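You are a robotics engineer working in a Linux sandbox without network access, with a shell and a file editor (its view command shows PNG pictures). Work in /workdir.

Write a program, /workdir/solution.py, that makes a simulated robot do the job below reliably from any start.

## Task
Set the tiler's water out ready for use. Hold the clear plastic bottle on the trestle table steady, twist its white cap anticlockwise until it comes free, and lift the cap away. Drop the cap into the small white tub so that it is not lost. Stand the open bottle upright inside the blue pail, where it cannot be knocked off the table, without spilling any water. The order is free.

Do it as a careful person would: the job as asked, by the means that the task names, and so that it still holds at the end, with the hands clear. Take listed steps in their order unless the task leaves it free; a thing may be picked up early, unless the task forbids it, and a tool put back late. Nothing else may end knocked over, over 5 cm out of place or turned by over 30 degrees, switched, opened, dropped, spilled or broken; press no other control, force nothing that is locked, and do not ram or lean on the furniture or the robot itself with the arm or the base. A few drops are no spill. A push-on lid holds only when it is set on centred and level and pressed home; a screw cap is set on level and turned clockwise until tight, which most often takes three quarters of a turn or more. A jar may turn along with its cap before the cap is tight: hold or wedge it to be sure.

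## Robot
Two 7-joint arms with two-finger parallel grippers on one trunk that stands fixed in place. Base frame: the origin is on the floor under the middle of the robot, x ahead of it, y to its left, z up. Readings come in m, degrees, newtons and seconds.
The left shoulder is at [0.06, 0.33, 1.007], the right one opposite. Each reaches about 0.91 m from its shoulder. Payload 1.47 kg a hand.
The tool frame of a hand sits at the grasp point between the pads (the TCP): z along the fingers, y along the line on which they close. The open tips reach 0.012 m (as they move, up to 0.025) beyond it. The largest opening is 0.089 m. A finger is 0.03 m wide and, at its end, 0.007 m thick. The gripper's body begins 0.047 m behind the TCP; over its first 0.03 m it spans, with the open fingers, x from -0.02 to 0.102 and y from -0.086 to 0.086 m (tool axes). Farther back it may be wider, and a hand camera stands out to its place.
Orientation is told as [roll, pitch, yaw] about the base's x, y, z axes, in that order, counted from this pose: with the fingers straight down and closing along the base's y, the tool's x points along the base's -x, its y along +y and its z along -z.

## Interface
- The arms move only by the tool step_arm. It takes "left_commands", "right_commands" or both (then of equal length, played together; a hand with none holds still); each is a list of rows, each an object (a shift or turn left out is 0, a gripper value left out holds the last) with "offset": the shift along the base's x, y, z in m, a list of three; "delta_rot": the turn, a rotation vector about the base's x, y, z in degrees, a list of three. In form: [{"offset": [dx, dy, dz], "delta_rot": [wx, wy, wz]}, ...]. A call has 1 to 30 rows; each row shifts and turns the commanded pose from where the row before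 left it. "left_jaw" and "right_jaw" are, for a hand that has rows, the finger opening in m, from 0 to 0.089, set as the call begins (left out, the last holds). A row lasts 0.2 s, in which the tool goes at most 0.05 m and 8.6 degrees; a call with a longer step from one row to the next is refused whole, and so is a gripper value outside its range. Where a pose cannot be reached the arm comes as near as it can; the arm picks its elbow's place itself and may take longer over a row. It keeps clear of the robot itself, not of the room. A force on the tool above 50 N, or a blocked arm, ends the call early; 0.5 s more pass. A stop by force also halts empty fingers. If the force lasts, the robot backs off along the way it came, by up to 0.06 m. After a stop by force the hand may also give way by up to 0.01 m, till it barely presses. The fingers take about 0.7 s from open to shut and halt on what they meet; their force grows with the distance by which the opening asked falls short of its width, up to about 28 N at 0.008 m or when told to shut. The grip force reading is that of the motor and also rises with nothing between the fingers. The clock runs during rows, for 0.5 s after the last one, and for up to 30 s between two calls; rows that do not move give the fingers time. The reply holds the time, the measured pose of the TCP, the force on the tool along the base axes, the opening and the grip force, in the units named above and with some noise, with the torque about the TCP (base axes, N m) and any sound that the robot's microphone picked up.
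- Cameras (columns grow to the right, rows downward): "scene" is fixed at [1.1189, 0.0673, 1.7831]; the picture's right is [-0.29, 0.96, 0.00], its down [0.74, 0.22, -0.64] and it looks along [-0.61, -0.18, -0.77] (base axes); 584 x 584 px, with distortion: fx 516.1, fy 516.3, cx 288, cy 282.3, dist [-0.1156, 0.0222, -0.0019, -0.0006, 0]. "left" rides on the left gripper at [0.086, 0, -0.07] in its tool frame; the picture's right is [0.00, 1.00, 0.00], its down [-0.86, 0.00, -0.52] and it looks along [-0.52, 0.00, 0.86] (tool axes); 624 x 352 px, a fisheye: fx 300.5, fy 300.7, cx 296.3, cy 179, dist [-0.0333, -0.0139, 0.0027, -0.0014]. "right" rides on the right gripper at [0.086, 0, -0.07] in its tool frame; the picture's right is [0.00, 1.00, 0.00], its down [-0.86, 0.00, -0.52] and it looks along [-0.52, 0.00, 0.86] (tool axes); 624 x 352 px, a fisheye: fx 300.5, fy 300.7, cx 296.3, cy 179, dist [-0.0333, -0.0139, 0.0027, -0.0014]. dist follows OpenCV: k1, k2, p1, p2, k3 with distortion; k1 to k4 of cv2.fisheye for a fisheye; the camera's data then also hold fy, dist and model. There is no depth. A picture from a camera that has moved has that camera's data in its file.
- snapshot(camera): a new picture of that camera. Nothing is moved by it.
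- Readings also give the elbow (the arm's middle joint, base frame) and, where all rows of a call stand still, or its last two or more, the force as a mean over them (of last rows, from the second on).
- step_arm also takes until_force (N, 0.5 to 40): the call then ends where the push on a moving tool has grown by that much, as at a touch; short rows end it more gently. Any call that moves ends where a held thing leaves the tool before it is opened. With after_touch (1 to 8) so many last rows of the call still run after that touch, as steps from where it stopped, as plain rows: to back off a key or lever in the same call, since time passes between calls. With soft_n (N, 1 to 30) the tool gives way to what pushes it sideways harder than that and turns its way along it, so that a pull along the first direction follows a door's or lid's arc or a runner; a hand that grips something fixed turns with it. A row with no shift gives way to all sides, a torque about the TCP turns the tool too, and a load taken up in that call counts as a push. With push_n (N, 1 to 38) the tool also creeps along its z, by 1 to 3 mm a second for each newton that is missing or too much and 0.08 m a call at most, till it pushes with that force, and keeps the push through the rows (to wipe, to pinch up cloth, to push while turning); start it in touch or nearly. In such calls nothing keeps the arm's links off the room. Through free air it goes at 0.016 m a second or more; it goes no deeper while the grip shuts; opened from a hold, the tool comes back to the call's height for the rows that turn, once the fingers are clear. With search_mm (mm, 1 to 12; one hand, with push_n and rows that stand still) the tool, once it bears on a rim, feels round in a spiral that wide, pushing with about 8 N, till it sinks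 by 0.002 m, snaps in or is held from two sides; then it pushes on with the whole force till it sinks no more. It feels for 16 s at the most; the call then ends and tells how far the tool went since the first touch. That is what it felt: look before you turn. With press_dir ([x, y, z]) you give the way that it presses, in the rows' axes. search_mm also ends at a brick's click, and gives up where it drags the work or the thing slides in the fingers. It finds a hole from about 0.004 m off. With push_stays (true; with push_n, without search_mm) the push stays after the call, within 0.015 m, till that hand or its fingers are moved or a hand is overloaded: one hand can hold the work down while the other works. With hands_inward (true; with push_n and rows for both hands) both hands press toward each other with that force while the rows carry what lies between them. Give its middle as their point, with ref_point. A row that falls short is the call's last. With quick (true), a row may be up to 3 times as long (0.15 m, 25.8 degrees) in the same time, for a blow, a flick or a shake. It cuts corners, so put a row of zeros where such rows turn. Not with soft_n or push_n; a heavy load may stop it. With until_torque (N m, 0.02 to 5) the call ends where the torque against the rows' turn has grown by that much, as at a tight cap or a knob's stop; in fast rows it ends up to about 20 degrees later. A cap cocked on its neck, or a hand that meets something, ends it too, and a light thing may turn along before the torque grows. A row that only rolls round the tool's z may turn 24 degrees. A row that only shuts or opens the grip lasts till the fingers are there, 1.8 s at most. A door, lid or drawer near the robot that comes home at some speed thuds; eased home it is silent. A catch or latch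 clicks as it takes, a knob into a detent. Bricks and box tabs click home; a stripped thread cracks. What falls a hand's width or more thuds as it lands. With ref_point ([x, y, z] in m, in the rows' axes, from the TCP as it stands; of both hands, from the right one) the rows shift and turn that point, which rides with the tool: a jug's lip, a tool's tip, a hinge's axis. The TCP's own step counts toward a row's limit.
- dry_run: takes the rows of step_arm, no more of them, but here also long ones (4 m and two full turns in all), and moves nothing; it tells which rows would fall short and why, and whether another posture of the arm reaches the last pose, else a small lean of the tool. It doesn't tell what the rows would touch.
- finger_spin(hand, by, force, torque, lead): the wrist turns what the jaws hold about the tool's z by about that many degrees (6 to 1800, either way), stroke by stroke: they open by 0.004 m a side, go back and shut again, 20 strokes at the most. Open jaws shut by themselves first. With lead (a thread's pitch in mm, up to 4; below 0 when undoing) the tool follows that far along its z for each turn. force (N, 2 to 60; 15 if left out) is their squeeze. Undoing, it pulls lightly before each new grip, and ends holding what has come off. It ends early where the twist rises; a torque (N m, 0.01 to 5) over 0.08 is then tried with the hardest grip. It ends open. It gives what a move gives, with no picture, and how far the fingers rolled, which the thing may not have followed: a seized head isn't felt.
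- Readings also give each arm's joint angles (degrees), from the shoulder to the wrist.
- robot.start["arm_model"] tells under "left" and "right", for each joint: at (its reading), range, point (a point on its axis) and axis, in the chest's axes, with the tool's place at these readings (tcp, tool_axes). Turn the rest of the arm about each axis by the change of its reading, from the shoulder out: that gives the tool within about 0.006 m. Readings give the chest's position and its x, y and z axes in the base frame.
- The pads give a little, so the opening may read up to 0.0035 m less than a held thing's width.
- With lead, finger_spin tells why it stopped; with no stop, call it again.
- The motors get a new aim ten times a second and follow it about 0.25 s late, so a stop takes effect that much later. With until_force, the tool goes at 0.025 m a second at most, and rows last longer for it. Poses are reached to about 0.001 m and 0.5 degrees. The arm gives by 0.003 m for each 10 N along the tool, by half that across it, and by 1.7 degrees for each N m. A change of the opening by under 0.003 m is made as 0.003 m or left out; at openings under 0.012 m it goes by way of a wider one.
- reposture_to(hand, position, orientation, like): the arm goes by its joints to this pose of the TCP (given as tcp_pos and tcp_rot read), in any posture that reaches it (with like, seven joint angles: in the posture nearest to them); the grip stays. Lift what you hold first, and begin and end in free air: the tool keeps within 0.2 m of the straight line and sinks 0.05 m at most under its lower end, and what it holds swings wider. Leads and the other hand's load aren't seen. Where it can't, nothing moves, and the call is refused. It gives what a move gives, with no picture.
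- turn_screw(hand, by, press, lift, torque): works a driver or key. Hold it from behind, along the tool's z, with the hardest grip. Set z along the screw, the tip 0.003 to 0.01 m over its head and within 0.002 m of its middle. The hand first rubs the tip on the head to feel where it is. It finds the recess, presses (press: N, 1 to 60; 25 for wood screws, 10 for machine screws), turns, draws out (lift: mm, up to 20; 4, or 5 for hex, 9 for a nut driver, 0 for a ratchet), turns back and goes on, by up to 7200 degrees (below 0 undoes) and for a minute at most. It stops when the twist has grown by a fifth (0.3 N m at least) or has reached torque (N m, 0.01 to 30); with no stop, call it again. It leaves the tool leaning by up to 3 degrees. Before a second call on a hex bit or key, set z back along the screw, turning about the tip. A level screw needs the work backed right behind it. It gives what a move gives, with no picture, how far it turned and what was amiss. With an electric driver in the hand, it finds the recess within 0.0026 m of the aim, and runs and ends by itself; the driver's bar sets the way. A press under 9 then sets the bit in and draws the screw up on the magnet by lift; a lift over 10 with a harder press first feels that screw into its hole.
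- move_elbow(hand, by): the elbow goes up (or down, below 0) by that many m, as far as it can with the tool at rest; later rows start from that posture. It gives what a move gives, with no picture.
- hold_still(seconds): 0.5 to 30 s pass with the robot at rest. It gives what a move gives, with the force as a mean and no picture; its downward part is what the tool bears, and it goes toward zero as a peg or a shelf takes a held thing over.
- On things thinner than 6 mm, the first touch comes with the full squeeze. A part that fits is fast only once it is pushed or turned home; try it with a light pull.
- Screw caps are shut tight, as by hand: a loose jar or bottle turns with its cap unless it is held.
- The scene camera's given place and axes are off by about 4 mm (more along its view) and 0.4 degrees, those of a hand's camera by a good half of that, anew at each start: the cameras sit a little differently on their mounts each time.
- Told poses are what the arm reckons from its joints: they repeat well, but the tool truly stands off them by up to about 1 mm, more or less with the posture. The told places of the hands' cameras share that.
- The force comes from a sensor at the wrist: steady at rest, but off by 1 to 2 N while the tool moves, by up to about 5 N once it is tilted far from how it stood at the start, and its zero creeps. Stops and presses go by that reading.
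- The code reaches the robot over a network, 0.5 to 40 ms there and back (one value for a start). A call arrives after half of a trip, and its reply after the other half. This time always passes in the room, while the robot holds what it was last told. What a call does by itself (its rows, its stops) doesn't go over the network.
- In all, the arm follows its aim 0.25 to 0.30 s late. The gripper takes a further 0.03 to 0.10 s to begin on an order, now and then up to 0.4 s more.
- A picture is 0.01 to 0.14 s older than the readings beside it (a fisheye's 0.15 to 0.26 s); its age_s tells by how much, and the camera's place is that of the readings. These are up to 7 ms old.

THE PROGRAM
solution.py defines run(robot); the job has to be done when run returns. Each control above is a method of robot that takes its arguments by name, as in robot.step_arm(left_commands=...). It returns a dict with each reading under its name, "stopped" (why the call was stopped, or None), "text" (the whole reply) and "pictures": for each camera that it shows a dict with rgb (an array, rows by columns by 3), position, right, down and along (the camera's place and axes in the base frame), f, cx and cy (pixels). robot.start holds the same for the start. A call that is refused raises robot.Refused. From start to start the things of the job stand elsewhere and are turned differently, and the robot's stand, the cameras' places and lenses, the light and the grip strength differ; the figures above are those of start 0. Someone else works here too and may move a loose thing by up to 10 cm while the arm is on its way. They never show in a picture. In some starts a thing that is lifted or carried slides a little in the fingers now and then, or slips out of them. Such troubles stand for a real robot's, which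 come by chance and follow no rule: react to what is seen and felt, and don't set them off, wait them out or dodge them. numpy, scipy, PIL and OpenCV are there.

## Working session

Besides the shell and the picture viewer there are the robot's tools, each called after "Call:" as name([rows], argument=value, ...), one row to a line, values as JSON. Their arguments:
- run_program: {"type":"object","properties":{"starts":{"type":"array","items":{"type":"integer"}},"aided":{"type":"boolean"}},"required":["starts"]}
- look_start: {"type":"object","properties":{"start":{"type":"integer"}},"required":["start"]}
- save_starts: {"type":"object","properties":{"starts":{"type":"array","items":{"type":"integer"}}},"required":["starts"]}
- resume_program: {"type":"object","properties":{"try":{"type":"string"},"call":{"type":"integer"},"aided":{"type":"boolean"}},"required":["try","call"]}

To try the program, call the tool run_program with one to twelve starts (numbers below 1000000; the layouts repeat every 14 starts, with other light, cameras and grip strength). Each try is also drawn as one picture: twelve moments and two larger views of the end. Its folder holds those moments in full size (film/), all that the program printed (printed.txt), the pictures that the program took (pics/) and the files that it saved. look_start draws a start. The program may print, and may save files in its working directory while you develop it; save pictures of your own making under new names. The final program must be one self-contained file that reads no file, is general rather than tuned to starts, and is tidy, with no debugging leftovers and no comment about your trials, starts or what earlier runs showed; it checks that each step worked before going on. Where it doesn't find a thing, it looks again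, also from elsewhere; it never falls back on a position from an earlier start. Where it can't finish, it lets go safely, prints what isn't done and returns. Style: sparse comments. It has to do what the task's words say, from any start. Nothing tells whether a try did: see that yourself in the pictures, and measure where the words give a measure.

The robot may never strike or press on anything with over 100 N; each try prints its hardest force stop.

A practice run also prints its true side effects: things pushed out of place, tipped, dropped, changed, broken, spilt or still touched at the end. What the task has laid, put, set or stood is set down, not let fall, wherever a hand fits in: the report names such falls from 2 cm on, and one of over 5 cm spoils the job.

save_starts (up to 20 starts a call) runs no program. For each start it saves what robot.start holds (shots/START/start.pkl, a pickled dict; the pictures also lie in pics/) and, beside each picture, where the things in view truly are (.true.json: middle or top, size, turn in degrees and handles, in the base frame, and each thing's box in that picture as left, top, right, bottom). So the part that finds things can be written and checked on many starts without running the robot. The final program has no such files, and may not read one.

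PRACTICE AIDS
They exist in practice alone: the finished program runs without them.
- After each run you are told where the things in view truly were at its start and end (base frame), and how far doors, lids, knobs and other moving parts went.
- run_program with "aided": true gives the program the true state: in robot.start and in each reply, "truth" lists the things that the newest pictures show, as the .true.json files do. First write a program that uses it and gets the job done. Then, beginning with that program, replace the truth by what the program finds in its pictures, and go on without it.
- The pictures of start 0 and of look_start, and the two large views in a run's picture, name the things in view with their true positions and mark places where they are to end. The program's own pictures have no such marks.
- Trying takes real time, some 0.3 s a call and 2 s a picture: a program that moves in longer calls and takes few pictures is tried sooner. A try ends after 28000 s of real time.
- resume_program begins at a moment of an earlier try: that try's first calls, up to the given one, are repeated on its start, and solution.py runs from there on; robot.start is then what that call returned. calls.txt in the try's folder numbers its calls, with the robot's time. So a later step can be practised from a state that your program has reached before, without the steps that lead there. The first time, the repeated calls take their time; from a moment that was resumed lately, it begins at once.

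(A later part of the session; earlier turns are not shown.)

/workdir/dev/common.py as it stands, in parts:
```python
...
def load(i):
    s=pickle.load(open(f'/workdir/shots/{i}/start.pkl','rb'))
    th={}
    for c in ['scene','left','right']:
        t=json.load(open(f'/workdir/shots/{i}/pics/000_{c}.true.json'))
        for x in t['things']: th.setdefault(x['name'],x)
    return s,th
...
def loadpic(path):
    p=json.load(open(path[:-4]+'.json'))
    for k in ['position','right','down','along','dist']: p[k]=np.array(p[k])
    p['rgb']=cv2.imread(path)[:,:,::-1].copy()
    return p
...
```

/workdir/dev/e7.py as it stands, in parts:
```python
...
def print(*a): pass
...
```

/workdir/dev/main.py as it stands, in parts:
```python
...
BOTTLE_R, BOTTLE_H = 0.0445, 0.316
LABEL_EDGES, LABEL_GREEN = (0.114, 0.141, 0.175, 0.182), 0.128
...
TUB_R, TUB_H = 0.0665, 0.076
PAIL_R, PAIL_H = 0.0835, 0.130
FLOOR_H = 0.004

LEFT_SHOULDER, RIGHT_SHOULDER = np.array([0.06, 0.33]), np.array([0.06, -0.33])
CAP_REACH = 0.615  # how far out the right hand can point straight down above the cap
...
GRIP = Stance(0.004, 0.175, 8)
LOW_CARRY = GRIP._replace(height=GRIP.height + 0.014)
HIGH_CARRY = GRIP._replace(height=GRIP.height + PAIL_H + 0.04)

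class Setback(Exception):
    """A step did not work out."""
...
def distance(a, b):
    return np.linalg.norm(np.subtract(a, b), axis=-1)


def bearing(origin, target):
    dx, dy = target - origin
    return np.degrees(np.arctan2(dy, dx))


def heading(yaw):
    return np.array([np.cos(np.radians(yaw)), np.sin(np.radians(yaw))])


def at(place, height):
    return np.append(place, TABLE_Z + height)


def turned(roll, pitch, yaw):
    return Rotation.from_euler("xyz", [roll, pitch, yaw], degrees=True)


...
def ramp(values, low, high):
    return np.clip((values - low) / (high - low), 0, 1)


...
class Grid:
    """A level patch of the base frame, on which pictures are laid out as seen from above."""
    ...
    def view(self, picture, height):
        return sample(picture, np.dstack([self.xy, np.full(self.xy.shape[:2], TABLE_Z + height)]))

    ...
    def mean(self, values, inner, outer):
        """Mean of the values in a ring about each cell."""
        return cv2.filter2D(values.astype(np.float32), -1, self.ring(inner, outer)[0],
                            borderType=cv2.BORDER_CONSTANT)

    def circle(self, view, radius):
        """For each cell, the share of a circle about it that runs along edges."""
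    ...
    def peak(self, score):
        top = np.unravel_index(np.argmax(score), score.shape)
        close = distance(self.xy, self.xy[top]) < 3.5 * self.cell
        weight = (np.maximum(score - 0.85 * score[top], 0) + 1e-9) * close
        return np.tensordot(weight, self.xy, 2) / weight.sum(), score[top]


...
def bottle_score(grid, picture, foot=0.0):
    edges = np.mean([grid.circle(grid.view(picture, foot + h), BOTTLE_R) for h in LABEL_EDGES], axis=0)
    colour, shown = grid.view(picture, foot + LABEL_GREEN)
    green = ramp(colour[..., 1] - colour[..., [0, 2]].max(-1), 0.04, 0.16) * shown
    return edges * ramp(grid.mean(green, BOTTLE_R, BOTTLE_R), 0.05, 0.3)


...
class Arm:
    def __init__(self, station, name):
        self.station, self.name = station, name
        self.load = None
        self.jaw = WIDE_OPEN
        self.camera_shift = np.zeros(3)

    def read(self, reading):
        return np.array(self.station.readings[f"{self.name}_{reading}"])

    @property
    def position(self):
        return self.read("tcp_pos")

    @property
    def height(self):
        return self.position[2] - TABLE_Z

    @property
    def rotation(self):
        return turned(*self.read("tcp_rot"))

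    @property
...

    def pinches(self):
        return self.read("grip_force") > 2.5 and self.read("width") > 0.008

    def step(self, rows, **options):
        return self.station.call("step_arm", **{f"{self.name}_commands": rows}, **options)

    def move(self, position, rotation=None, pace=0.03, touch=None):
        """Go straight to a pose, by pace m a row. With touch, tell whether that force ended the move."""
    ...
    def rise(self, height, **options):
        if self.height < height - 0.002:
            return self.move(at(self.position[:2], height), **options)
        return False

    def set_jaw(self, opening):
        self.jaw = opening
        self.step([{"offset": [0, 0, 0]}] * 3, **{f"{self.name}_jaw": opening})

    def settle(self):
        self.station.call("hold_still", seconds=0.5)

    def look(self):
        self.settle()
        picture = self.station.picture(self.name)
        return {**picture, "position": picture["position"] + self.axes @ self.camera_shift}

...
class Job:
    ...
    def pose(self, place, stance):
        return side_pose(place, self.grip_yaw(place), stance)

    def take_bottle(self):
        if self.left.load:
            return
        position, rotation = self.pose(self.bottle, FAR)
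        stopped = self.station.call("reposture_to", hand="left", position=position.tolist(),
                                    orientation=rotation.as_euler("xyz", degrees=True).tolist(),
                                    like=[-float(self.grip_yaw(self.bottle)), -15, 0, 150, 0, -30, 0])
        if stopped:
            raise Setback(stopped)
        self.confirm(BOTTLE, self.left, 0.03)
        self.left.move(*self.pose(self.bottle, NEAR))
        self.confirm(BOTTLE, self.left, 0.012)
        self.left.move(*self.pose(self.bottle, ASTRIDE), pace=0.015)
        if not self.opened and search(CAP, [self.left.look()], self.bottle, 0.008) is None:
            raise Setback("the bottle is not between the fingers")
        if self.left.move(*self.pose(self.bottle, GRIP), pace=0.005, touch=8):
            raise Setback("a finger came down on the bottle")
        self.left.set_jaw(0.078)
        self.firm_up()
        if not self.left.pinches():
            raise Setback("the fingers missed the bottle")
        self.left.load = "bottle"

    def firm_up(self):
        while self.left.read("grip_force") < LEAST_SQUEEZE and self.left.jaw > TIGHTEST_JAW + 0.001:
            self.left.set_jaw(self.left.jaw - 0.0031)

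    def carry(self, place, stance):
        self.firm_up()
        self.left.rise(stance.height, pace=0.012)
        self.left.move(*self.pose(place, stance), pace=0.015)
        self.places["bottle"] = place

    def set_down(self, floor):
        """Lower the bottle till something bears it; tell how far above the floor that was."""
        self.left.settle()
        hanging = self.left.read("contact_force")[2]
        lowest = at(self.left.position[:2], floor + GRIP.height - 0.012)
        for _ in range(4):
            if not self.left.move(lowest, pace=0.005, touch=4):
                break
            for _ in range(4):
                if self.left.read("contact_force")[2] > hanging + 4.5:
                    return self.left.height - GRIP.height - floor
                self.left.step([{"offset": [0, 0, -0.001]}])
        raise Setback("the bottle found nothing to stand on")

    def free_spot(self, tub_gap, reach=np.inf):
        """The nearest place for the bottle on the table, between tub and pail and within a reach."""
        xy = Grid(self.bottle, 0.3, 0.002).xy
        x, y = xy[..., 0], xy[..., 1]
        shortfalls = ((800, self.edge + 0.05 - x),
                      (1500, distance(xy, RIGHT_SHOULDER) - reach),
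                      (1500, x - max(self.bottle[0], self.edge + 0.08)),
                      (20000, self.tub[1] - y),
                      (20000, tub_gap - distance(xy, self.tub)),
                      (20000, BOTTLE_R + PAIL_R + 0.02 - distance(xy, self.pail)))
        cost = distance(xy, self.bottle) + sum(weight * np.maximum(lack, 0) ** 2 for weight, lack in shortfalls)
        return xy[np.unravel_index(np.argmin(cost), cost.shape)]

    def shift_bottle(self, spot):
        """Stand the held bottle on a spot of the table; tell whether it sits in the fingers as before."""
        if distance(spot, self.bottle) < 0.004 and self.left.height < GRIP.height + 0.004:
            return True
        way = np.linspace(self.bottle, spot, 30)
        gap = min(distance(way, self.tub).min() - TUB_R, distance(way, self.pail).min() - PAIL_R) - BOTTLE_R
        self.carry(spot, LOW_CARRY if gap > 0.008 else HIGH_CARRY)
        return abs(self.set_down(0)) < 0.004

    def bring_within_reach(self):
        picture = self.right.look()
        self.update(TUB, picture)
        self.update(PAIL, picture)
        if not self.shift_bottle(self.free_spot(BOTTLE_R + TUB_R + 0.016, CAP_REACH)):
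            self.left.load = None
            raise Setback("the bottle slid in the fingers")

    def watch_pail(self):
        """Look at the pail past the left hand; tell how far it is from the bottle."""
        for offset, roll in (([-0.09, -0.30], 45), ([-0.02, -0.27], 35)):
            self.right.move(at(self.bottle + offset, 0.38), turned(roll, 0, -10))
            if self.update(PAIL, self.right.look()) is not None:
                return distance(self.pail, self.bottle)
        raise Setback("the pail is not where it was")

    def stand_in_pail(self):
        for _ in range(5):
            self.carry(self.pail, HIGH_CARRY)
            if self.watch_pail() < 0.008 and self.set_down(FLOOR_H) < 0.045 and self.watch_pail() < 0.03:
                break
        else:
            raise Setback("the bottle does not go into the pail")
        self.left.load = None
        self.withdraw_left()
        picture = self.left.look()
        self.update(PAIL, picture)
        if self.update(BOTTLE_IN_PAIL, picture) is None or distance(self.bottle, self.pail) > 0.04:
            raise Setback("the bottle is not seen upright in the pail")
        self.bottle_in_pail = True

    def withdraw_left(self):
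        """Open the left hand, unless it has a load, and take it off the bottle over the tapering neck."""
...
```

View /tmp/m.png

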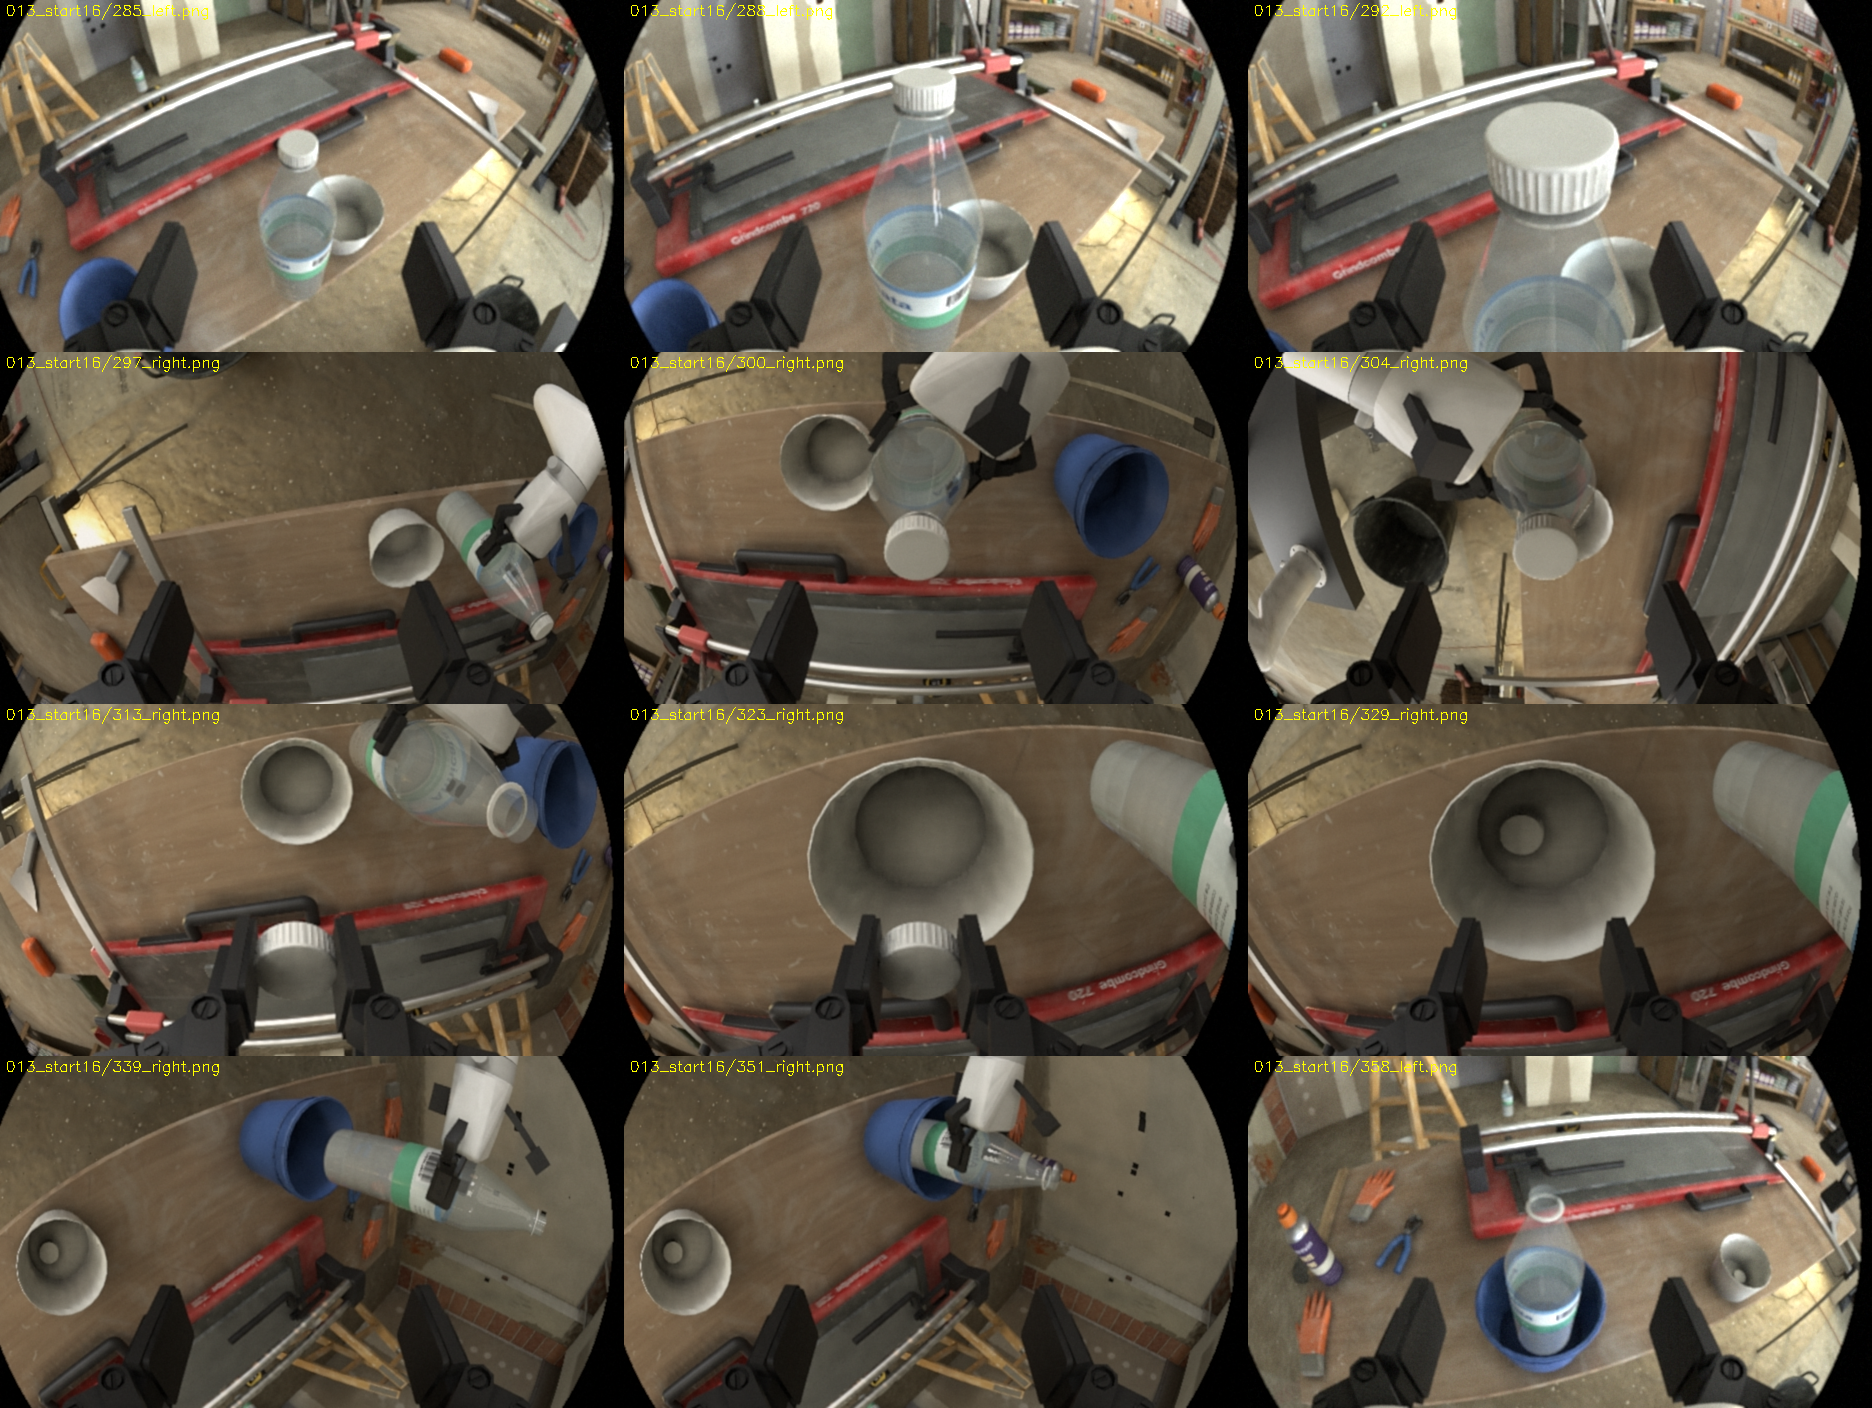

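```bash
cd /workdir; grep -v snap runs/013_start16/printed.txt | awk '/^#267/{f=1} f' | cut -c1-190 | head -56; cd dev; cat > t7.py <<'E'
from common import *; from main import *
p=loadpic('../runs/013_start16/pics/358_left.png'); c=np.array([0.668,0.239])
g=Grid(c,0.08,0.002)
for foot in(0,0.004):
    e=[g.circle(g.view(p,foot+h),BOTTLE_R) for h in LABEL_EDGES]; m=np.mean(e,0); k=np.unravel_index(m.argmax(),m.shape)
    col,sh=g.view(p,foot+LABEL_GREEN); gr=col[...,1]-col[...,[0,2]].max(-1)
    print(g.xy[k],[round(x[k],2) for x in e], g.mean(ramp(gr,0.04,0.16),BOTTLE_R,BOTTLE_R)[k], gr.max())
print(p['rgb'][255:275,295])
E
python3 t7.py
```

```text
#267 t=218.6 take_bottle>firm_up  l [0.6136, -0.0514, 0.9002] [0.2, 82.3, 145.5] F[-1.6, 1.1, 3.3] w0.0792 g12.1 q[33, 47, 2, 117, 0, -67, -2] | F[-0.2, 0.1, 0.2] g0.1
    see tub [ 0.651  -0.1775] max [0.86] err [-1.  -1.5]
    see pail [0.6697 0.2387] max [0.4] err [-1.3 -5.3]
#270 t=222.0 unscrew  r [0.6175, -0.0552, 1.0944] [0.0, -0.2, 1.5] F[-0.5, 0.2, 0.5] w0.0888 g0.0 q[39, 40, -30, 42, 19, 101, -162] | F[-2.1, 1.2, 4.3] g12.4
    see cap [ 0.6183 -0.0564] max [0.8] err [-0.7 -1.4]
#273 t=225.9 unscrew  r [0.618, -0.0548, 1.0934] [0.2, 0.1, -88.8] F[-0.7, 0.1, -0.2] w0.0888 g0.1 q[44, 42, -43, 42, 28, 102, -75] | F[-1.7, 1.5, 3.9] g11.7
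    see cap [ 0.6188 -0.0547] max [0.75] err [-0.2  0.3]
#276 t=228.5 unscrew  r [0.6176, -0.0543, 1.0936] [0.2, 0.2, -88.6] F[-0.5, 0.1, 0.1] w0.06 g0.0 q[44, 42, -43, 42, 28, 102, -75] | F[-1.6, 1.5, 3.8] g12.4
#277 t=229.2 unscrew  r [0.6187, -0.0558, 1.0714] [0.2, 0.2, -88.6] F[-0.4, 0.3, 0.0] w0.06 g0.0 q[48, 40, -43, 51, 26, 97, -76] | F[-1.4, 1.2, 3.7] g12.5
#278 t=230.8 unscrew  r [0.6188, -0.0566, 1.0471] [0.2, 0.2, -88.6] F[-0.4, 0.3, -0.3] w0.06 g0.1 q[52, 39, -46, 58, 27, 92, -78] | F[-1.5, 1.1, 3.7] g12.2
      TRUE lid [0.619, -0.055, 1.035] -> [0.618, -0.055, 1.044] tilt 0
#279 t=263.9 unscrew finger_spin r [0.6184, -0.0548, 1.0569] [0.0, -0.5, -8.3] F[-0.4, 0.3, -0.1] w0.0319 g28.0 q[28, 33, -2, 57, 1, 90, -146] | F[-0.3, 0.7, 0.7] g11.6 STOP it has come off 
      TRUE lid [0.618, -0.055, 1.044] -> [0.618, -0.054, 1.07] tilt 0
#280 t=265.8 unscrew  r [0.6179, -0.0543, 1.0826] [0.0, -0.4, -8.3] F[-0.4, 0.2, -0.5] w0.0319 g27.4 q[28, 35, -2, 48, 1, 96, -146] | F[-0.2, 0.9, 0.6] g11.2
      TRUE lid [0.618, -0.054, 1.07] -> [0.651, -0.178, 1.071] tilt 1
#281 t=267.4 drop_cap  r [0.6509, -0.1779, 1.0836] [0.0, 0.0, -10.5] F[-0.3, 0.7, 0.2] w0.0319 g27.8 q[16, 32, -3, 55, 2, 94, -156] | F[-0.2, 1.0, 0.7] g11.8
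    see tub [ 0.6522 -0.1769] max [0.86] err [ 0.2 -0.9]
      TRUE water bottle [0.618, -0.055, 0.882] -> [0.618, -0.055, 0.895] tilt 0
#284 t=269.5 drop_cap>shift_bottle>carry  l [0.6136, -0.0515, 0.9139] [0.2, 82.0, 145.5] F[0.1, 0.2, -5.9] w0.0792 g11.6 q[33, 45, 2, 118, 0, -65, -2] | F[-0.7, 0.3, -0.2] g28.5
      TRUE water bottle [0.618, -0.055, 0.895] -> [0.631, 0.012, 0.896] tilt 0
#285 t=271.1 drop_cap>shift_bottle>carry  l [0.6262, 0.0151, 0.9147] [-0.1, 82.3, 150.7] F[-0.4, -0.1, -5.4] w0.0792 g11.8 q[29, 43, 0, 124, 0, -69, 0] | F[-0.9, 0.3, -0.5] g27.5
      TRUE water bottle [0.631, 0.012, 0.895] -> [0.632, 0.012, 0.882] tilt 0
#287 t=273.8 drop_cap>shift_bottle>set_down  l [0.627, 0.0149, 0.9001] [0.8, 82.7, 151.6] F[0.6, -0.6, -2.6] w0.0792 g11.6 q[28, 46, 0, 122, 0, -70, 0] | F[-0.6, 0.2, -0.3] g27.9 STOP stoppe
#288 t=274.5 drop_cap>shift_bottle>set_down  l [0.6267, 0.0147, 0.9001] [-0.9, 82.3, 150.0] F[0.5, 0.8, -1.6] w0.0792 g11.7 q[29, 45, 0, 122, 0, -70, 0] | F[-0.5, 0.2, -0.4] g27.6
#289 t=275.3 drop_cap>shift_bottle>set_down  l [0.6268, 0.015, 0.9] [-0.1, 82.3, 150.7] F[0.2, 1.4, 2.0] w0.0792 g11.7 q[28, 45, 0, 122, 0, -70, 0] | F[-0.7, 0.2, -0.3] g27.8
      TRUE lid [0.651, -0.178, 1.071] -> [0.652, -0.177, 0.869] tilt 1
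#290 t=277.2 drop_cap  r [0.6521, -0.1773, 0.8819] [0.1, -0.2, -10.6] F[-0.5, 0.4, 0.3] w0.0319 g28.0 q[16, 32, -1, 88, 1, 60, -156] | F[-0.1, 1.6, 4.2] g12.1
    see tub [ 0.6519 -0.1759] max [0.64] err [-0.1  0.1]
      TRUE lid [0.652, -0.177, 0.868] -> [0.652, -0.175, 0.765] tilt 1
#293 t=283.0 drop_cap  r [0.6526, -0.1753, 0.7779] [0.0, -0.1, -10.5] F[-0.5, 0.5, -0.2] w0.0319 g28.0 q[16, 40, -2, 92, 2, 48, -156] | F[0.8, 1.2, 4.1] g12.1
      TRUE lid [0.652, -0.175, 0.765] -> [0.646, -0.191, 0.735] tilt 0
#294 t=284.4 drop_cap  r [0.6525, -0.1753, 0.778] [0.0, -0.1, -10.5] F[-0.6, 0.5, -0.1] w0.0499 g0.1 q[16, 40, -2, 92, 2, 48, -156] | F[0.7, 1.3, 4.2] g11.8
#295 t=285.9 drop_cap  r [0.6526, -0.1755, 0.8814] [0.0, -0.1, -10.6] F[-0.7, 0.3, -0.2] w0.0499 g0.0 q[16, 32, -1, 87, 1, 61, -155] | F[0.4, 1.3, 3.7] g12.0
#296 t=286.6 drop_cap>sees_cap_in_tub  r [0.6516, -0.176, 0.8802] [0.0, -0.1, -10.6] F[-0.5, 0.4, -0.2] w0.0499 g0.1 q[16, 32, -1, 88, 1, 60, -155] | F[0.1, 1.4, 3.8] g12.4
    see cap [ 0.6449 -0.1917] max [0.94] err [-1.1 -0.7]
#299 t=288.6 drop_cap>withdraw_right  r [0.6513, -0.1759, 0.9247] [0.0, 0.0, -10.6] F[-0.5, 0.4, -0.5] w0.0499 g0.1 q[17, 30, -3, 84, 2, 67, -156] | F[0.4, 1.4, 4.2] g11.5
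#300 t=290.3 drop_cap>withdraw_right  r [0.6516, -0.1757, 1.0828] [0.0, 0.0, -10.6] F[-0.6, 0.3, -0.4] w0.0499 g0.0 q[16, 32, -2, 54, 1, 94, -155] | F[1.2, 0.7, 4.9] g12.0
#301 t=293.0 drop_cap>withdraw_right  r [0.4186, -0.3292, 1.1206] [-0.2, 0.0, -9.6] F[-0.5, 0.6, 0.0] w0.0499 g0.1 q[11, -22, -8, 113, -3, 89, -167] | F[0.8, 1.3, 4.3] g12.4
#302 t=294.6 drop_cap>withdraw_right  r [0.4195, -0.3297, 1.1203] [-0.2, 0.0, -9.6] F[-0.6, 0.1, 0.0] w0.0888 g0.1 q[11, -22, -9, 113, -3, 89, -167] | F[0.0, 1.4, 4.0] g12.2
      TRUE water bottle [0.631, 0.012, 0.882] -> [0.629, 0.013, 1.043] tilt 1
#303 t=298.3 stand_in_pail>carry  l [0.626, 0.0153, 1.0672] [-0.6, 82.2, 150.2] F[0.0, 0.2, -5.5] w0.0788 g10.3 q[28, 18, 1, 129, 0, -49, 0] | F[-0.8, 0.3, 0.1] g0.0
      TRUE water bottle [0.629, 0.013, 1.043] -> [0.67, 0.238, 1.047] tilt 1
#304 t=302.0 stand_in_pail>carry  l [0.6662, 0.2395, 1.0706] [-2.1, 82.1, 163.1] F[0.0, 0.1, -5.8] w0.0788 g10.6 q[9, 13, -8, 135, -17, -52, 10] | F[-0.4, 0.3, -0.2] g0.0
#305 t=304.8 stand_in_pail>watch_pail  r [0.5794, -0.0612, 1.1062] [45.1, 0.1, -10.1] F[-1.5, 0.1, 0.9] w0.0888 g0.1 q[21, 5, -7, 101, 48, 62, -175] | F[0.0, 0.1, -5.9] g10.9
    see pail [0.67   0.2431] max [0.68] err [-1.  -0.9]
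      TRUE water bottle [0.67, 0.238, 1.047] -> [0.668, 0.238, 1.006] tilt 1
#309 t=309.2 stand_in_pail>set_down  l [0.6663, 0.2384, 1.034] [-2.0, 82.1, 163.2] F[-0.4, -0.1, -5.5] w0.0785 g9.9 q[10, 19, -7, 135, -15, -57, 9] | F[-1.2, 0.2, 1.1] g0.1 STOP stopped in r
#310 t=309.9 stand_in_pail>set_down  l [0.6658, 0.2394, 1.0332] [-2.0, 82.1, 163.2] F[-0.1, 0.1, -5.8] w0.0785 g9.7 q[9, 19, -8, 135, -15, -58, 9] | F[-1.2, 0.3, 1.0] g0.0
#311 t=310.7 stand_in_pail>set_down  l [0.6661, 0.2394, 1.0322] [-2.0, 82.1, 163.2] F[-0.1, -0.1, -6.0] w0.0785 g10.6 q[9, 19, -8, 135, -15, -58, 9] | F[-1.2, 0.3, 1.0] g0.1
#312 t=311.4 stand_in_pail>set_down  l [0.6665, 0.2394, 1.0305] [-2.0, 82.1, 163.2] F[0.0, 0.2, -5.8] w0.0785 g9.6 q[9, 19, -7, 135, -15, -58, 9] | F[-1.1, 0.3, 1.0] g0.1
#313 t=312.2 stand_in_pail>set_down  l [0.6659, 0.2385, 1.0306] [-2.0, 82.1, 163.2] F[0.0, 0.1, -5.7] w0.0785 g9.3 q[10, 19, -7, 135, -15, -58, 8] | F[-1.2, 0.3, 1.1] g0.1
      TRUE water bottle [0.668, 0.238, 1.002] -> [0.668, 0.239, 0.886] tilt 0
#314 t=317.8 stand_in_pail>set_down  l [0.6666, 0.2392, 0.9141] [-1.3, 82.2, 163.9] F[0.5, 0.1, -3.9] w0.0785 g9.8 q[9, 40, -6, 130, -11, -74, 6] | F[-1.5, 0.3, 0.9] g0.1 STOP stopped in row
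#315 t=318.7 stand_in_pail>set_down  l [0.6669, 0.2395, 0.914] [-0.2, 82.1, 165.1] F[0.9, 1.0, -1.2] w0.0785 g10.6 q[9, 40, -6, 130, -11, -73, 6] | F[-1.4, 0.2, 1.0] g0.0
#316 t=319.4 stand_in_pail>watch_pail  r [0.5791, -0.061, 1.1047] [45.1, 0.1, -10.1] F[-1.3, 0.4, 1.1] w0.0888 g0.0 q[21, 5, -7, 102, 48, 62, -175] | F[1.0, 1.1, -1.0] g9.9
    see pail [0.661  0.2233] max [0.42] err [-10.  -20.7]
[0.674 0.237] [np.float32(0.44), np.float32(0.65), np.float32(0.64), np.float32(0.71)] 0.114502385 0.13681316
[0.672 0.237] [np.float32(0.44), np.float32(0.68), np.float32(0.66), np.float32(0.72)] 0.12183408 0.13439655
[[111 141 171]
 [130 166 201]
 [149 185 220]
 [179 209 236]
 [211 235 252]
 [232 250 255]
 [240 254 255]
 [238 251 254]
 [238 250 253]
 [239 251 253]
 [239 254 253]
 [243 255 255]
 [239 254 255]
 [224 244 244]
 [193 225 221]
 [152 196 188]
 [117 172 159]
 [102 163 147]
 [ 98 161 146]
 [ 96 155 139]]
```

```bash
cd /workdir/dev; python3 - <<'E'
s=open('main.py').read()
def rep(a,b):
    global s
    assert s.count(a)==1,(s.count(a),a); s=s.replace(a,b)
rep("""    colour, shown = grid.view(picture, foot + LABEL_GREEN)
    green = ramp(colour[..., 1] - colour[..., [0, 2]].max(-1), 0.04, 0.16) * shown
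""","""    colour, shown = grid.view(picture, foot + LABEL_GREEN)
    green = ramp(colour[..., 1] - colour[..., 0], 0.1, 0.25) * ramp(colour[..., 1] - colour[..., 2], 0, 0.07) * shown
""")
rep("GRIP.height + 0.014)","GRIP.height + 0.018)")
rep("GRIP.height + PAIL_H + 0.04)","GRIP.height + PAIL_H + 0.045)")
rep("""        self.left.set_jaw(0.078)
""","""        self.left.tare()
        self.left.set_jaw(0.078)
""")
rep("""        self.camera_shift = np.zeros(3)

""","""        self.camera_shift = np.zeros(3)
        self.force_zero = 0.0

""")
rep("""    def pinches(self):""","""    @property
    def weight(self):
        return self.force_zero - self.read("contact_force")[2]

    def pinches(self):""")
rep("""    def look(self):""","""    def tare(self):
        self.settle()
        self.force_zero = self.read("contact_force")[2]

    def look(self):""")
a=s.index("    def carry(self"); b=s.index("    def free_spot")
s=s[:a]+'''    def carry(self, place, stance):
        self.firm_up()
        self.left.rise(stance.height, pace=0.012)
        if self.left.weight < BOTTLE_WEIGHT / 2 and self.left.height < LOW_CARRY.height + 0.005:
            self.release_bottle()
            raise Setback("the bottle did not rise with the hand")
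        self.firm_up()
        self.left.move(*self.pose(place, stance), pace=0.015)
        self.places["bottle"] = place

    def set_down(self, floor):
        """Lower the bottle till something bears it; tell how far above the floor that was."""
        lowest = at(self.left.position[:2], floor + GRIP.height - 0.012)
        for _ in range(12):
            if self.left.weight < BOTTLE_WEIGHT / 3:
                return self.left.height - GRIP.height - floor
            if self.left.weight < BOTTLE_WEIGHT * 0.7:
                self.left.step([{"offset": [0, 0, -0.001]}])
            elif not self.left.move(lowest, pace=0.005, touch=4):
                break
        raise Setback("the bottle found nothing to stand on")

    def release_bottle(self):
        self.left.load = None
        self.withdraw_left()

'''+s[b:]
rep("FLOOR_H = 0.004\n","FLOOR_H = 0.004\nBOTTLE_WEIGHT = 6.6\n")
rep('''        """Stand the held bottle on a spot of the table; tell whether it sits in the fingers as before."""
        if distance(spot, self.bottle) < 0.004 and self.left.height < GRIP.height + 0.004:
            return True
''','''        """Stand the held bottle on a spot of the table; let go of it if it has slid in the fingers."""
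        if distance(spot, self.bottle) < 0.004 and self.left.height < GRIP.height + 0.004:
            return
''')
rep("        return abs(self.set_down(0)) < 0.004\n","        if abs(self.set_down(0)) > 0.004:\n            self.release_bottle()\n")
rep('''        if not self.shift_bottle(self.free_spot(BOTTLE_R + TUB_R + 0.016, CAP_REACH)):
            self.left.load = None
            raise Setback("the bottle slid in the fingers")
''','''        self.shift_bottle(self.free_spot(BOTTLE_R + TUB_R + 0.016, CAP_REACH))
        self.take_bottle()
''')
rep('''        for offset, roll in (([-0.09, -0.30], 45), ([-0.02, -0.27], 35)):
            self.right.move(at(self.bottle + offset, 0.38), turned(roll, 0, -10))
''','''        yaw = bearing(RIGHT_SHOULDER, self.bottle) - 60
        for aside, height, roll in ((0.31, 0.38, 45), (0.29, 0.46, 30)):
            self.right.move(at(self.bottle + aside * heading(yaw - 97), height), turned(roll, 0, yaw), pace=0.04)
''')
rep(" < 0.045 and self.watch_pail() < 0.03:"," < 0.05:")
rep('''        self.left.load = None
        self.withdraw_left()
        picture =''','''        self.release_bottle()
        picture =''')
rep('''            self.left.load = None
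            raise Setback("the cap is not above''','''            self.left.load = None
            raise Setback("the cap is not above''')
open('main.py','w').write(s)
d=open('dbg.py').read()
d=d.replace('print(','_log(').replace('_T = {}','''_T = {}
_print = print
def _log(*a):
    with open("log.txt", "a") as f: _print(*a, file=f)
def print(*a):
    _log(*a); _print(*a)''')
open('dbg.py','w').write(d)
E
cat > t1.py <<'E'
from common import load,loadpic
from main import *
import sys
R={}
for i in range(40):
    s,th=load(i)
    g=Grid((0.65,-0.05),(0.3,0.65),0.002); c=np.array(th['water bottle']['centre'][:2]); far=distance(g.xy,c)>0.03
    for cam in['scene','left','right']:
        sc=bottle_score(g,s['pictures'][cam]); R.setdefault(cam,[]).append((sc[~far].max(),sc[far].max()))
for cam,r in R.items(): r=np.array(r); print(cam,np.sort(r[:,0]).round(2)[:12],np.sort(r[:,1]).round(2)[-5:])
p=loadpic('../runs/013_start16/pics/358_left.png'); g=Grid((0.668,0.239),0.1,0.002); print(g.peak(bottle_score(g,p,0.004)))
E
python3 t1.py; cat main.py dbg.py > ../solution.py
```

```text
scene [0.   0.   0.09 0.15 0.15 0.17 0.19 0.19 0.23 0.23 0.23 0.35] [0.07 0.07 0.08 0.09 0.14]
left [0.12 0.24 0.24 0.25 0.25 0.28 0.31 0.34 0.35 0.35 0.39 0.42] [0.08 0.09 0.09 0.09 0.11]
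right [0.4  0.4  0.44 0.45 0.46 0.46 0.46 0.47 0.47 0.48 0.48 0.48] [0.09 0.09 0.09 0.1  0.12]
(array([0.67144112, 0.23735619]), np.float32(0.6241479))
```

Call:
run_program(starts=[14,15,17,18,19,20,21,22,23,24,25,27], aided=true)

```text
start 14: the program ran to its end; ended at 138 s after 76 calls; force stops 0; side effects: none; picture: runs/014_start14/film.png
truly, at the start (base frame, m): water bottle middle [0.605, -0.02, 0.881], turned -153.0 degrees; lid middle [0.605, -0.02, 1.035], turned -153.0 degrees; batch tub middle [0.609, -0.457, 0.763], turned 143.0 degrees; mixing pail middle [0.599, 0.252, 0.79], turned -90.0 degrees
truly, at the end (base frame, m): water bottle middle [0.602, 0.26, 0.885], turned -134.0 degrees; lid middle [0.596, -0.456, 0.735], turned -107.0 degrees; batch tub middle [0.609, -0.457, 0.763], turned 143.0 degrees; mixing pail middle [0.599, 0.252, 0.79], turned -90.0 degrees
truly, parts that move: breaker lever turns from 0 (shut) to 9 (open) degrees: -0 at the start, -0 to -0 on the way, -0 at the end; scoring lever turns from 0 (shut) to 45 (open) degrees: -0 at the start, -0 to -0 on the way, -0 at the end; mitre guide turns from 0 (shut) to 45 (open) degrees: 0 at the start, 0 to 0 on the way, 0 at the end; scoring wheel turns from 0 (shut) to 360 (open) degrees: -0 at the start, -0 to -0 on the way, -0 at the end; cutter carriage slides from 0 (shut) to 645 (open) mm: 0 at the start, 0 to 0 on the way, 0 at the end; nipper handle turns from 0 (shut) to 12 (open) degrees: -0 at the start, -0 to -0 on the way, -0 at the end
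Done: the cap is in the tub and the open bottle stands in the pail.

start 15: the program ran to its end; ended at 147 s after 79 calls; force stops 0; side effects: none; picture: runs/014_start15/film.png
truly, at the start (base frame, m): water bottle middle [0.615, 0.059, 0.881], turned 111.0 degrees; lid middle [0.615, 0.059, 1.035], turned 111.0 degrees; batch tub middle [0.647, -0.171, 0.763], turned 93.0 degrees; mixing pail middle [0.637, 0.289, 0.79], turned -75.0 degrees
truly, at the end (base frame, m): water bottle middle [0.641, 0.29, 0.885], turned 121.0 degrees; lid middle [0.646, -0.167, 0.735], turned 175.0 degrees; batch tub middle [0.647, -0.171, 0.763], turned 93.0 degrees; mixing pail middle [0.637, 0.289, 0.79], turned -75.0 degrees
truly, parts that move: breaker lever turns from 0 (shut) to 9 (open) degrees: -0 at the start, -0 to -0 on the way, -0 at the end; nipper handle turns from 0 (shut) to 12 (open) degrees: -0 at the start, -0 to -0 on the way, -0 at the end
Done: the cap is in the tub and the open bottle stands in the pail.

start 17: the program ran to its end; ended at 144 s after 77 calls; force stops 0; side effects: none; picture: runs/014_start17/film.png
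truly, at the start (base frame, m): water bottle middle [0.619, -0.043, 0.881], turned 149.0 degrees; lid middle [0.619, -0.043, 1.035], turned 149.0 degrees; batch tub middle [0.606, -0.391, 0.763], turned 56.0 degrees; mixing pail middle [0.64, 0.35, 0.79], turned -24.0 degrees
truly, at the end (base frame, m): water bottle middle [0.643, 0.349, 0.885], turned 168.0 degrees; lid middle [0.605, -0.39, 0.735], turned -156.0 degrees; batch tub middle [0.606, -0.391, 0.763], turned 56.0 degrees; mixing pail middle [0.64, 0.35, 0.79], turned -24.0 degrees
truly, parts that move: breaker lever turns from 0 (shut) to 9 (open) degrees: -0 at the start, -0 to -0 on the way, -0 at the end; scoring lever turns from 0 (shut) to 45 (open) degrees: -0 at the start, -0 to -0 on the way, -0 at the end; mitre guide turns from 0 (shut) to 45 (open) degrees: 0 at the start, 0 to 0 on the way, 0 at the end; scoring wheel turns from 0 (shut) to 360 (open) degrees: -0 at the start, -0 to -0 on the way, -0 at the end; cutter carriage slides from 0 (shut) to 645 (open) mm: 0 at the start, 0 to 0 on the way, 0 at the end; oil spray button slides from 0 (shut) to 4 (open) mm: -0 at the start, -0 to -0 on the way, -0 at the end; nipper handle turns from 0 (shut) to 12 (open) degrees: -0 at the start, -0 to -0 on the way, -0 at the end
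Done: the cap is in the tub and the open bottle stands in the pail.

start 18: the program ran to its end; ended at 138 s after 77 calls; force stops 0; side effects: none; picture: runs/014_start18/film.png
truly, at the start (base frame, m): water bottle middle [0.692, 0.004, 0.881], turned 128.0 degrees; lid middle [0.692, 0.004, 1.035], turned 128.0 degrees; batch tub middle [0.713, -0.237, 0.763], turned -30.0 degrees; mixing pail middle [0.678, 0.209, 0.79], turned -141.0 degrees
truly, at the end (base frame, m): water bottle middle [0.681, 0.208, 0.885], turned 149.0 degrees; lid middle [0.712, -0.236, 0.735], turned -170.0 degrees; batch tub middle [0.713, -0.237, 0.763], turned -30.0 degrees; mixing pail middle [0.678, 0.209, 0.79], turned -141.0 degrees
truly, parts that move: breaker lever turns from 0 (shut) to 9 (open) degrees: -0 at the start, -0 to -0 on the way, -0 at the end; mitre guide turns from 0 (shut) to 45 (open) degrees: 0 at the start, 0 to 0 on the way, 0 at the end; scoring lever turns from 0 (shut) to 45 (open) degrees: -0 at the start, -0 to -0 on the way, -0 at the end; nipper handle turns from 0 (shut) to 12 (open) degrees: -0 at the start, -0 to -0 on the way, -0 at the end
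Done: the cap is in the tub and the open bottle stands in the pail.

start 19: the program ran to its end; ended at 140 s after 78 calls; force stops 0; side effects: none; picture: runs/014_start19/film.png
truly, at the start (base frame, m): water bottle middle [0.647, -0.023, 0.881], turned 133.0 degrees; lid middle [0.647, -0.023, 1.035], turned 133.0 degrees; batch tub middle [0.634, -0.285, 0.763], turned -43.0 degrees; mixing pail middle [0.624, 0.207, 0.79], turned 113.0 degrees
truly, at the end (base frame, m): water bottle middle [0.626, 0.208, 0.885], turned 148.0 degrees; lid middle [0.632, -0.284, 0.735], turned -167.0 degrees; batch tub middle [0.634, -0.285, 0.763], turned -43.0 degrees; mixing pail middle [0.624, 0.207, 0.79], turned 113.0 degrees
truly, parts that move: breaker lever turns from 0 (shut) to 9 (open) degrees: -0 at the start, -0 to -0 on the way, -0 at the end; scoring lever turns from 0 (shut) to 45 (open) degrees: -0 at the start, -0 to -0 on the way, -0 at the end; mitre guide turns from 0 (shut) to 45 (open) degrees: 0 at the start, 0 to 0 on the way, 0 at the end; scoring wheel turns from 0 (shut) to 360 (open) degrees: -0 at the start, -0 to -0 on the way, -0 at the end; nipper handle turns from 0 (shut) to 12 (open) degrees: -0 at the start, -0 to -0 on the way, -0 at the end
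Done: the cap is in the tub and the open bottle stands in the pail.

start 20: the program ran to its end; ended at 140 s after 76 calls; force stops 0; side effects: none; picture: runs/014_start20/film.png
truly, at the start (base frame, m): water bottle middle [0.701, -0.057, 0.881], turned -8.0 degrees; lid middle [0.701, -0.057, 1.035], turned -8.0 degrees; batch tub middle [0.699, -0.354, 0.763], turned -127.0 degrees; mixing pail middle [0.68, 0.128, 0.79], turned -49.0 degrees
truly, at the end (base frame, m): water bottle middle [0.679, 0.13, 0.885], turned 0.0 degrees; lid middle [0.696, -0.351, 0.735], turned 52.0 degrees; batch tub middle [0.699, -0.354, 0.763], turned -127.0 degrees; mixing pail middle [0.68, 0.128, 0.79], turned -49.0 degrees
truly, parts that move: breaker lever turns from 0 (shut) to 9 (open) degrees: -0 at the start, -0 to -0 on the way, -0 at the end; scoring lever turns from 0 (shut) to 45 (open) degrees: -0 at the start, -0 to -0 on the way, -0 at the end; scoring wheel turns from 0 (shut) to 360 (open) degrees: -0 at the start, -0 to -0 on the way, -0 at the end; mitre guide turns from 0 (shut) to 45 (open) degrees: 0 at the start, 0 to 0 on the way, 0 at the end; cutter carriage slides from 0 (shut) to 645 (open) mm: 0 at the start, 0 to 0 on the way, 0 at the end; nipper handle turns from 0 (shut) to 12 (open) degrees: -0 at the start, -0 to -0 on the way, -0 at the end
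Done: the cap is in the tub and the open bottle stands in the pail.

start 21: the program ran to its end; ended at 162 s after 98 calls; force stops 0; side effects: none; picture: runs/014_start21/film.png
truly, at the start (base frame, m): water bottle middle [0.664, -0.19, 0.881], turned 10.0 degrees; lid middle [0.664, -0.19, 1.035], turned 10.0 degrees; batch tub middle [0.607, -0.455, 0.763], turned -92.0 degrees; mixing pail middle [0.632, -0.007, 0.79], turned 99.0 degrees
truly, at the end (base frame, m): water bottle middle [0.636, -0.013, 0.885], turned 13.0 degrees; lid middle [0.605, -0.457, 0.735], turned 69.0 degrees; batch tub middle [0.607, -0.455, 0.763], turned -92.0 degrees; mixing pail middle [0.632, -0.007, 0.79], turned 99.0 degrees
truly, parts that move: breaker lever turns from 0 (shut) to 9 (open) degrees: -0 at the start, -0 to -0 on the way, -0 at the end; scoring lever turns from 0 (shut) to 45 (open) degrees: -0 at the start, -0 to -0 on the way, -0 at the end; mitre guide turns from 0 (shut) to 45 (open) degrees: 0 at the start, 0 to 0 on the way, 0 at the end; cutter carriage slides from 0 (shut) to 645 (open) mm: 0 at the start, 0 to 0 on the way, 0 at the end
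Setback: the bottle slipped from the fingers.
Done: the cap is in the tub and the open bottle stands in the pail.

start 22: the program ran to its end; ended at 132 s after 72 calls; force stops 0; side effects: none; picture: runs/014_start22/film.png
truly, at the start (base frame, m): water bottle middle [0.598, -0.16, 0.881], turned -61.0 degrees; lid middle [0.598, -0.16, 1.035], turned -61.0 degrees; batch tub middle [0.639, -0.361, 0.763], turned -107.0 degrees; mixing pail middle [0.638, 0.183, 0.79], turned 54.0 degrees
truly, at the end (base frame, m): water bottle middle [0.64, 0.188, 0.885], turned -33.0 degrees; lid middle [0.64, -0.361, 0.735], turned 8.0 degrees; batch tub middle [0.639, -0.361, 0.763], turned -107.0 degrees; mixing pail middle [0.638, 0.183, 0.79], turned 54.0 degrees
truly, parts that move: breaker lever turns from 0 (shut) to 9 (open) degrees: -0 at the start, -0 to -0 on the way, -0 at the end; scoring lever turns from 0 (shut) to 45 (open) degrees: -0 at the start, -0 to -0 on the way, -0 at the end; scoring wheel turns from 0 (shut) to 360 (open) degrees: -0 at the start, -0 to -0 on the way, -0 at the end; mitre guide turns from 0 (shut) to 45 (open) degrees: 0 at the start, 0 to 0 on the way, 0 at the end; cutter carriage slides from 0 (shut) to 645 (open) mm: 0 at the start, 0 to 0 on the way, 0 at the end
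Done: the cap is in the tub and the open bottle stands in the pail.

start 23: the program ran to its end; ended at 132 s after 72 calls; force stops 0; side effects: none; picture: runs/014_start23/film.png
truly, at the start (base frame, m): water bottle middle [0.574, -0.076, 0.881], turned 166.0 degrees; lid middle [0.574, -0.076, 1.035], turned 166.0 degrees; batch tub middle [0.605, -0.39, 0.763], turned -76.0 degrees; mixing pail middle [0.602, 0.122, 0.79], turned 72.0 degrees
truly, at the end (base frame, m): water bottle middle [0.602, 0.12, 0.885], turned -177.0 degrees; lid middle [0.607, -0.389, 0.735], turned -135.0 degrees; batch tub middle [0.605, -0.39, 0.763], turned -76.0 degrees; mixing pail middle [0.602, 0.122, 0.79], turned 72.0 degrees
truly, parts that move: breaker lever turns from 0 (shut) to 9 (open) degrees: -0 at the start, -0 to -0 on the way, -0 at the end; scoring lever turns from 0 (shut) to 45 (open) degrees: -0 at the start, -0 to -0 on the way, -0 at the end; mitre guide turns from 0 (shut) to 45 (open) degrees: 0 at the start, 0 to 0 on the way, 0 at the end; scoring wheel turns from 0 (shut) to 360 (open) degrees: -0 at the start, -0 to -0 on the way, -0 at the end; cutter carriage slides from 0 (shut) to 645 (open) mm: 0 at the start, 0 to 0 on the way, 0 at the end
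Done: the cap is in the tub and the open bottle stands in the pail.

start 24: the program ran to its end; ended at 142 s after 78 calls; force stops 0; side effects: none; picture: runs/014_start24/film.png
truly, at the start (base frame, m): water bottle middle [0.652, -0.06, 0.881], turned 27.0 degrees; lid middle [0.652, -0.06, 1.035], turned 27.0 degrees; batch tub middle [0.623, -0.263, 0.763], turned -48.0 degrees; mixing pail middle [0.627, 0.163, 0.79], turned -149.0 degrees
truly, at the end (base frame, m): water bottle middle [0.627, 0.166, 0.885], turned 46.0 degrees; lid middle [0.622, -0.261, 0.735], turned 97.0 degrees; batch tub middle [0.623, -0.263, 0.763], turned -48.0 degrees; mixing pail middle [0.627, 0.163, 0.79], turned -149.0 degrees
truly, parts that move: breaker lever turns from 0 (shut) to 9 (open) degrees: -0 at the start, -0 to -0 on the way, -0 at the end; scoring lever turns from 0 (shut) to 45 (open) degrees: -0 at the start, -0 to -0 on the way, -0 at the end; mitre guide turns from 0 (shut) to 45 (open) degrees: 0 at the start, 0 to 0 on the way, 0 at the end; scoring wheel turns from 0 (shut) to 360 (open) degrees: -0 at the start, -0 to -0 on the way, -0 at the end; nipper handle turns from 0 (shut) to 12 (open) degrees: -0 at the start, -0 to -0 on the way, -0 at the end
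Done: the cap is in the tub and the open bottle stands in the pail.

start 25: the program ran to its end; ended at 134 s after 73 calls; force stops 0; side effects: none; picture: runs/014_start25/film.png
truly, at the start (base frame, m): water bottle middle [0.597, -0.099, 0.881], turned 94.0 degrees; lid middle [0.597, -0.099, 1.035], turned 94.0 degrees; batch tub middle [0.655, -0.37, 0.763], turned -120.0 degrees; mixing pail middle [0.641, 0.128, 0.79], turned -120.0 degrees
truly, at the end (base frame, m): water bottle middle [0.648, 0.126, 0.885], turned 115.0 degrees; lid middle [0.644, -0.384, 0.735], turned 155.0 degrees; batch tub middle [0.655, -0.37, 0.763], turned -120.0 degrees; mixing pail middle [0.641, 0.128, 0.79], turned -120.0 degrees
truly, parts that move: breaker lever turns from 0 (shut) to 9 (open) degrees: -0 at the start, -0 to -0 on the way, -0 at the end; scoring lever turns from 0 (shut) to 45 (open) degrees: -0 at the start, -0 to -0 on the way, -0 at the end; scoring wheel turns from 0 (shut) to 360 (open) degrees: -0 at the start, -0 to -0 on the way, -0 at the end; mitre guide turns from 0 (shut) to 45 (open) degrees: 0 at the start, 0 to 0 on the way, 0 at the end; cutter carriage slides from 0 (shut) to 645 (open) mm: 0 at the start, 0 to 0 on the way, 0 at the end; nipper handle turns from 0 (shut) to 12 (open) degrees: -0 at the start, -0 to -0 on the way, -0 at the end
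Done: the cap is in the tub and the open bottle stands in the pail.

start 27: the program ran to its end; ended at 129 s after 72 calls; force stops 0; side effects: none; picture: runs/014_start27/film.png
truly, at the start (base frame, m): water bottle middle [0.612, -0.102, 0.881], turned 89.0 degrees; lid middle [0.612, -0.102, 1.035], turned 89.0 degrees; batch tub middle [0.57, -0.356, 0.763], turned 51.0 degrees; mixing pail middle [0.568, 0.119, 0.79], turned 50.0 degrees
truly, at the end (base frame, m): water bottle middle [0.571, 0.117, 0.885], turned 106.0 degrees; lid middle [0.577, -0.346, 0.735], turned 153.0 degrees; batch tub middle [0.57, -0.356, 0.763], turned 51.0 degrees; mixing pail middle [0.568, 0.119, 0.79], turned 50.0 degrees
truly, parts that move: breaker lever turns from 0 (shut) to 9 (open) degrees: -0 at the start, -0 to -0 on the way, -0 at the end; scoring lever turns from 0 (shut) to 45 (open) degrees: -0 at the start, -0 to -0 on the way, -0 at the end; mitre guide turns from 0 (shut) to 45 (open) degrees: 0 at the start, 0 to 0 on the way, 0 at the end; scoring wheel turns from 0 (shut) to 360 (open) degrees: -0 at the start, -0 to -0 on the way, -0 at the end; nipper handle turns from 0 (shut) to 12 (open) degrees: -0 at the start, -0 to -0 on the way, -0 at the end
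Done: the cap is in the tub and the open bottle stands in the pail.
```

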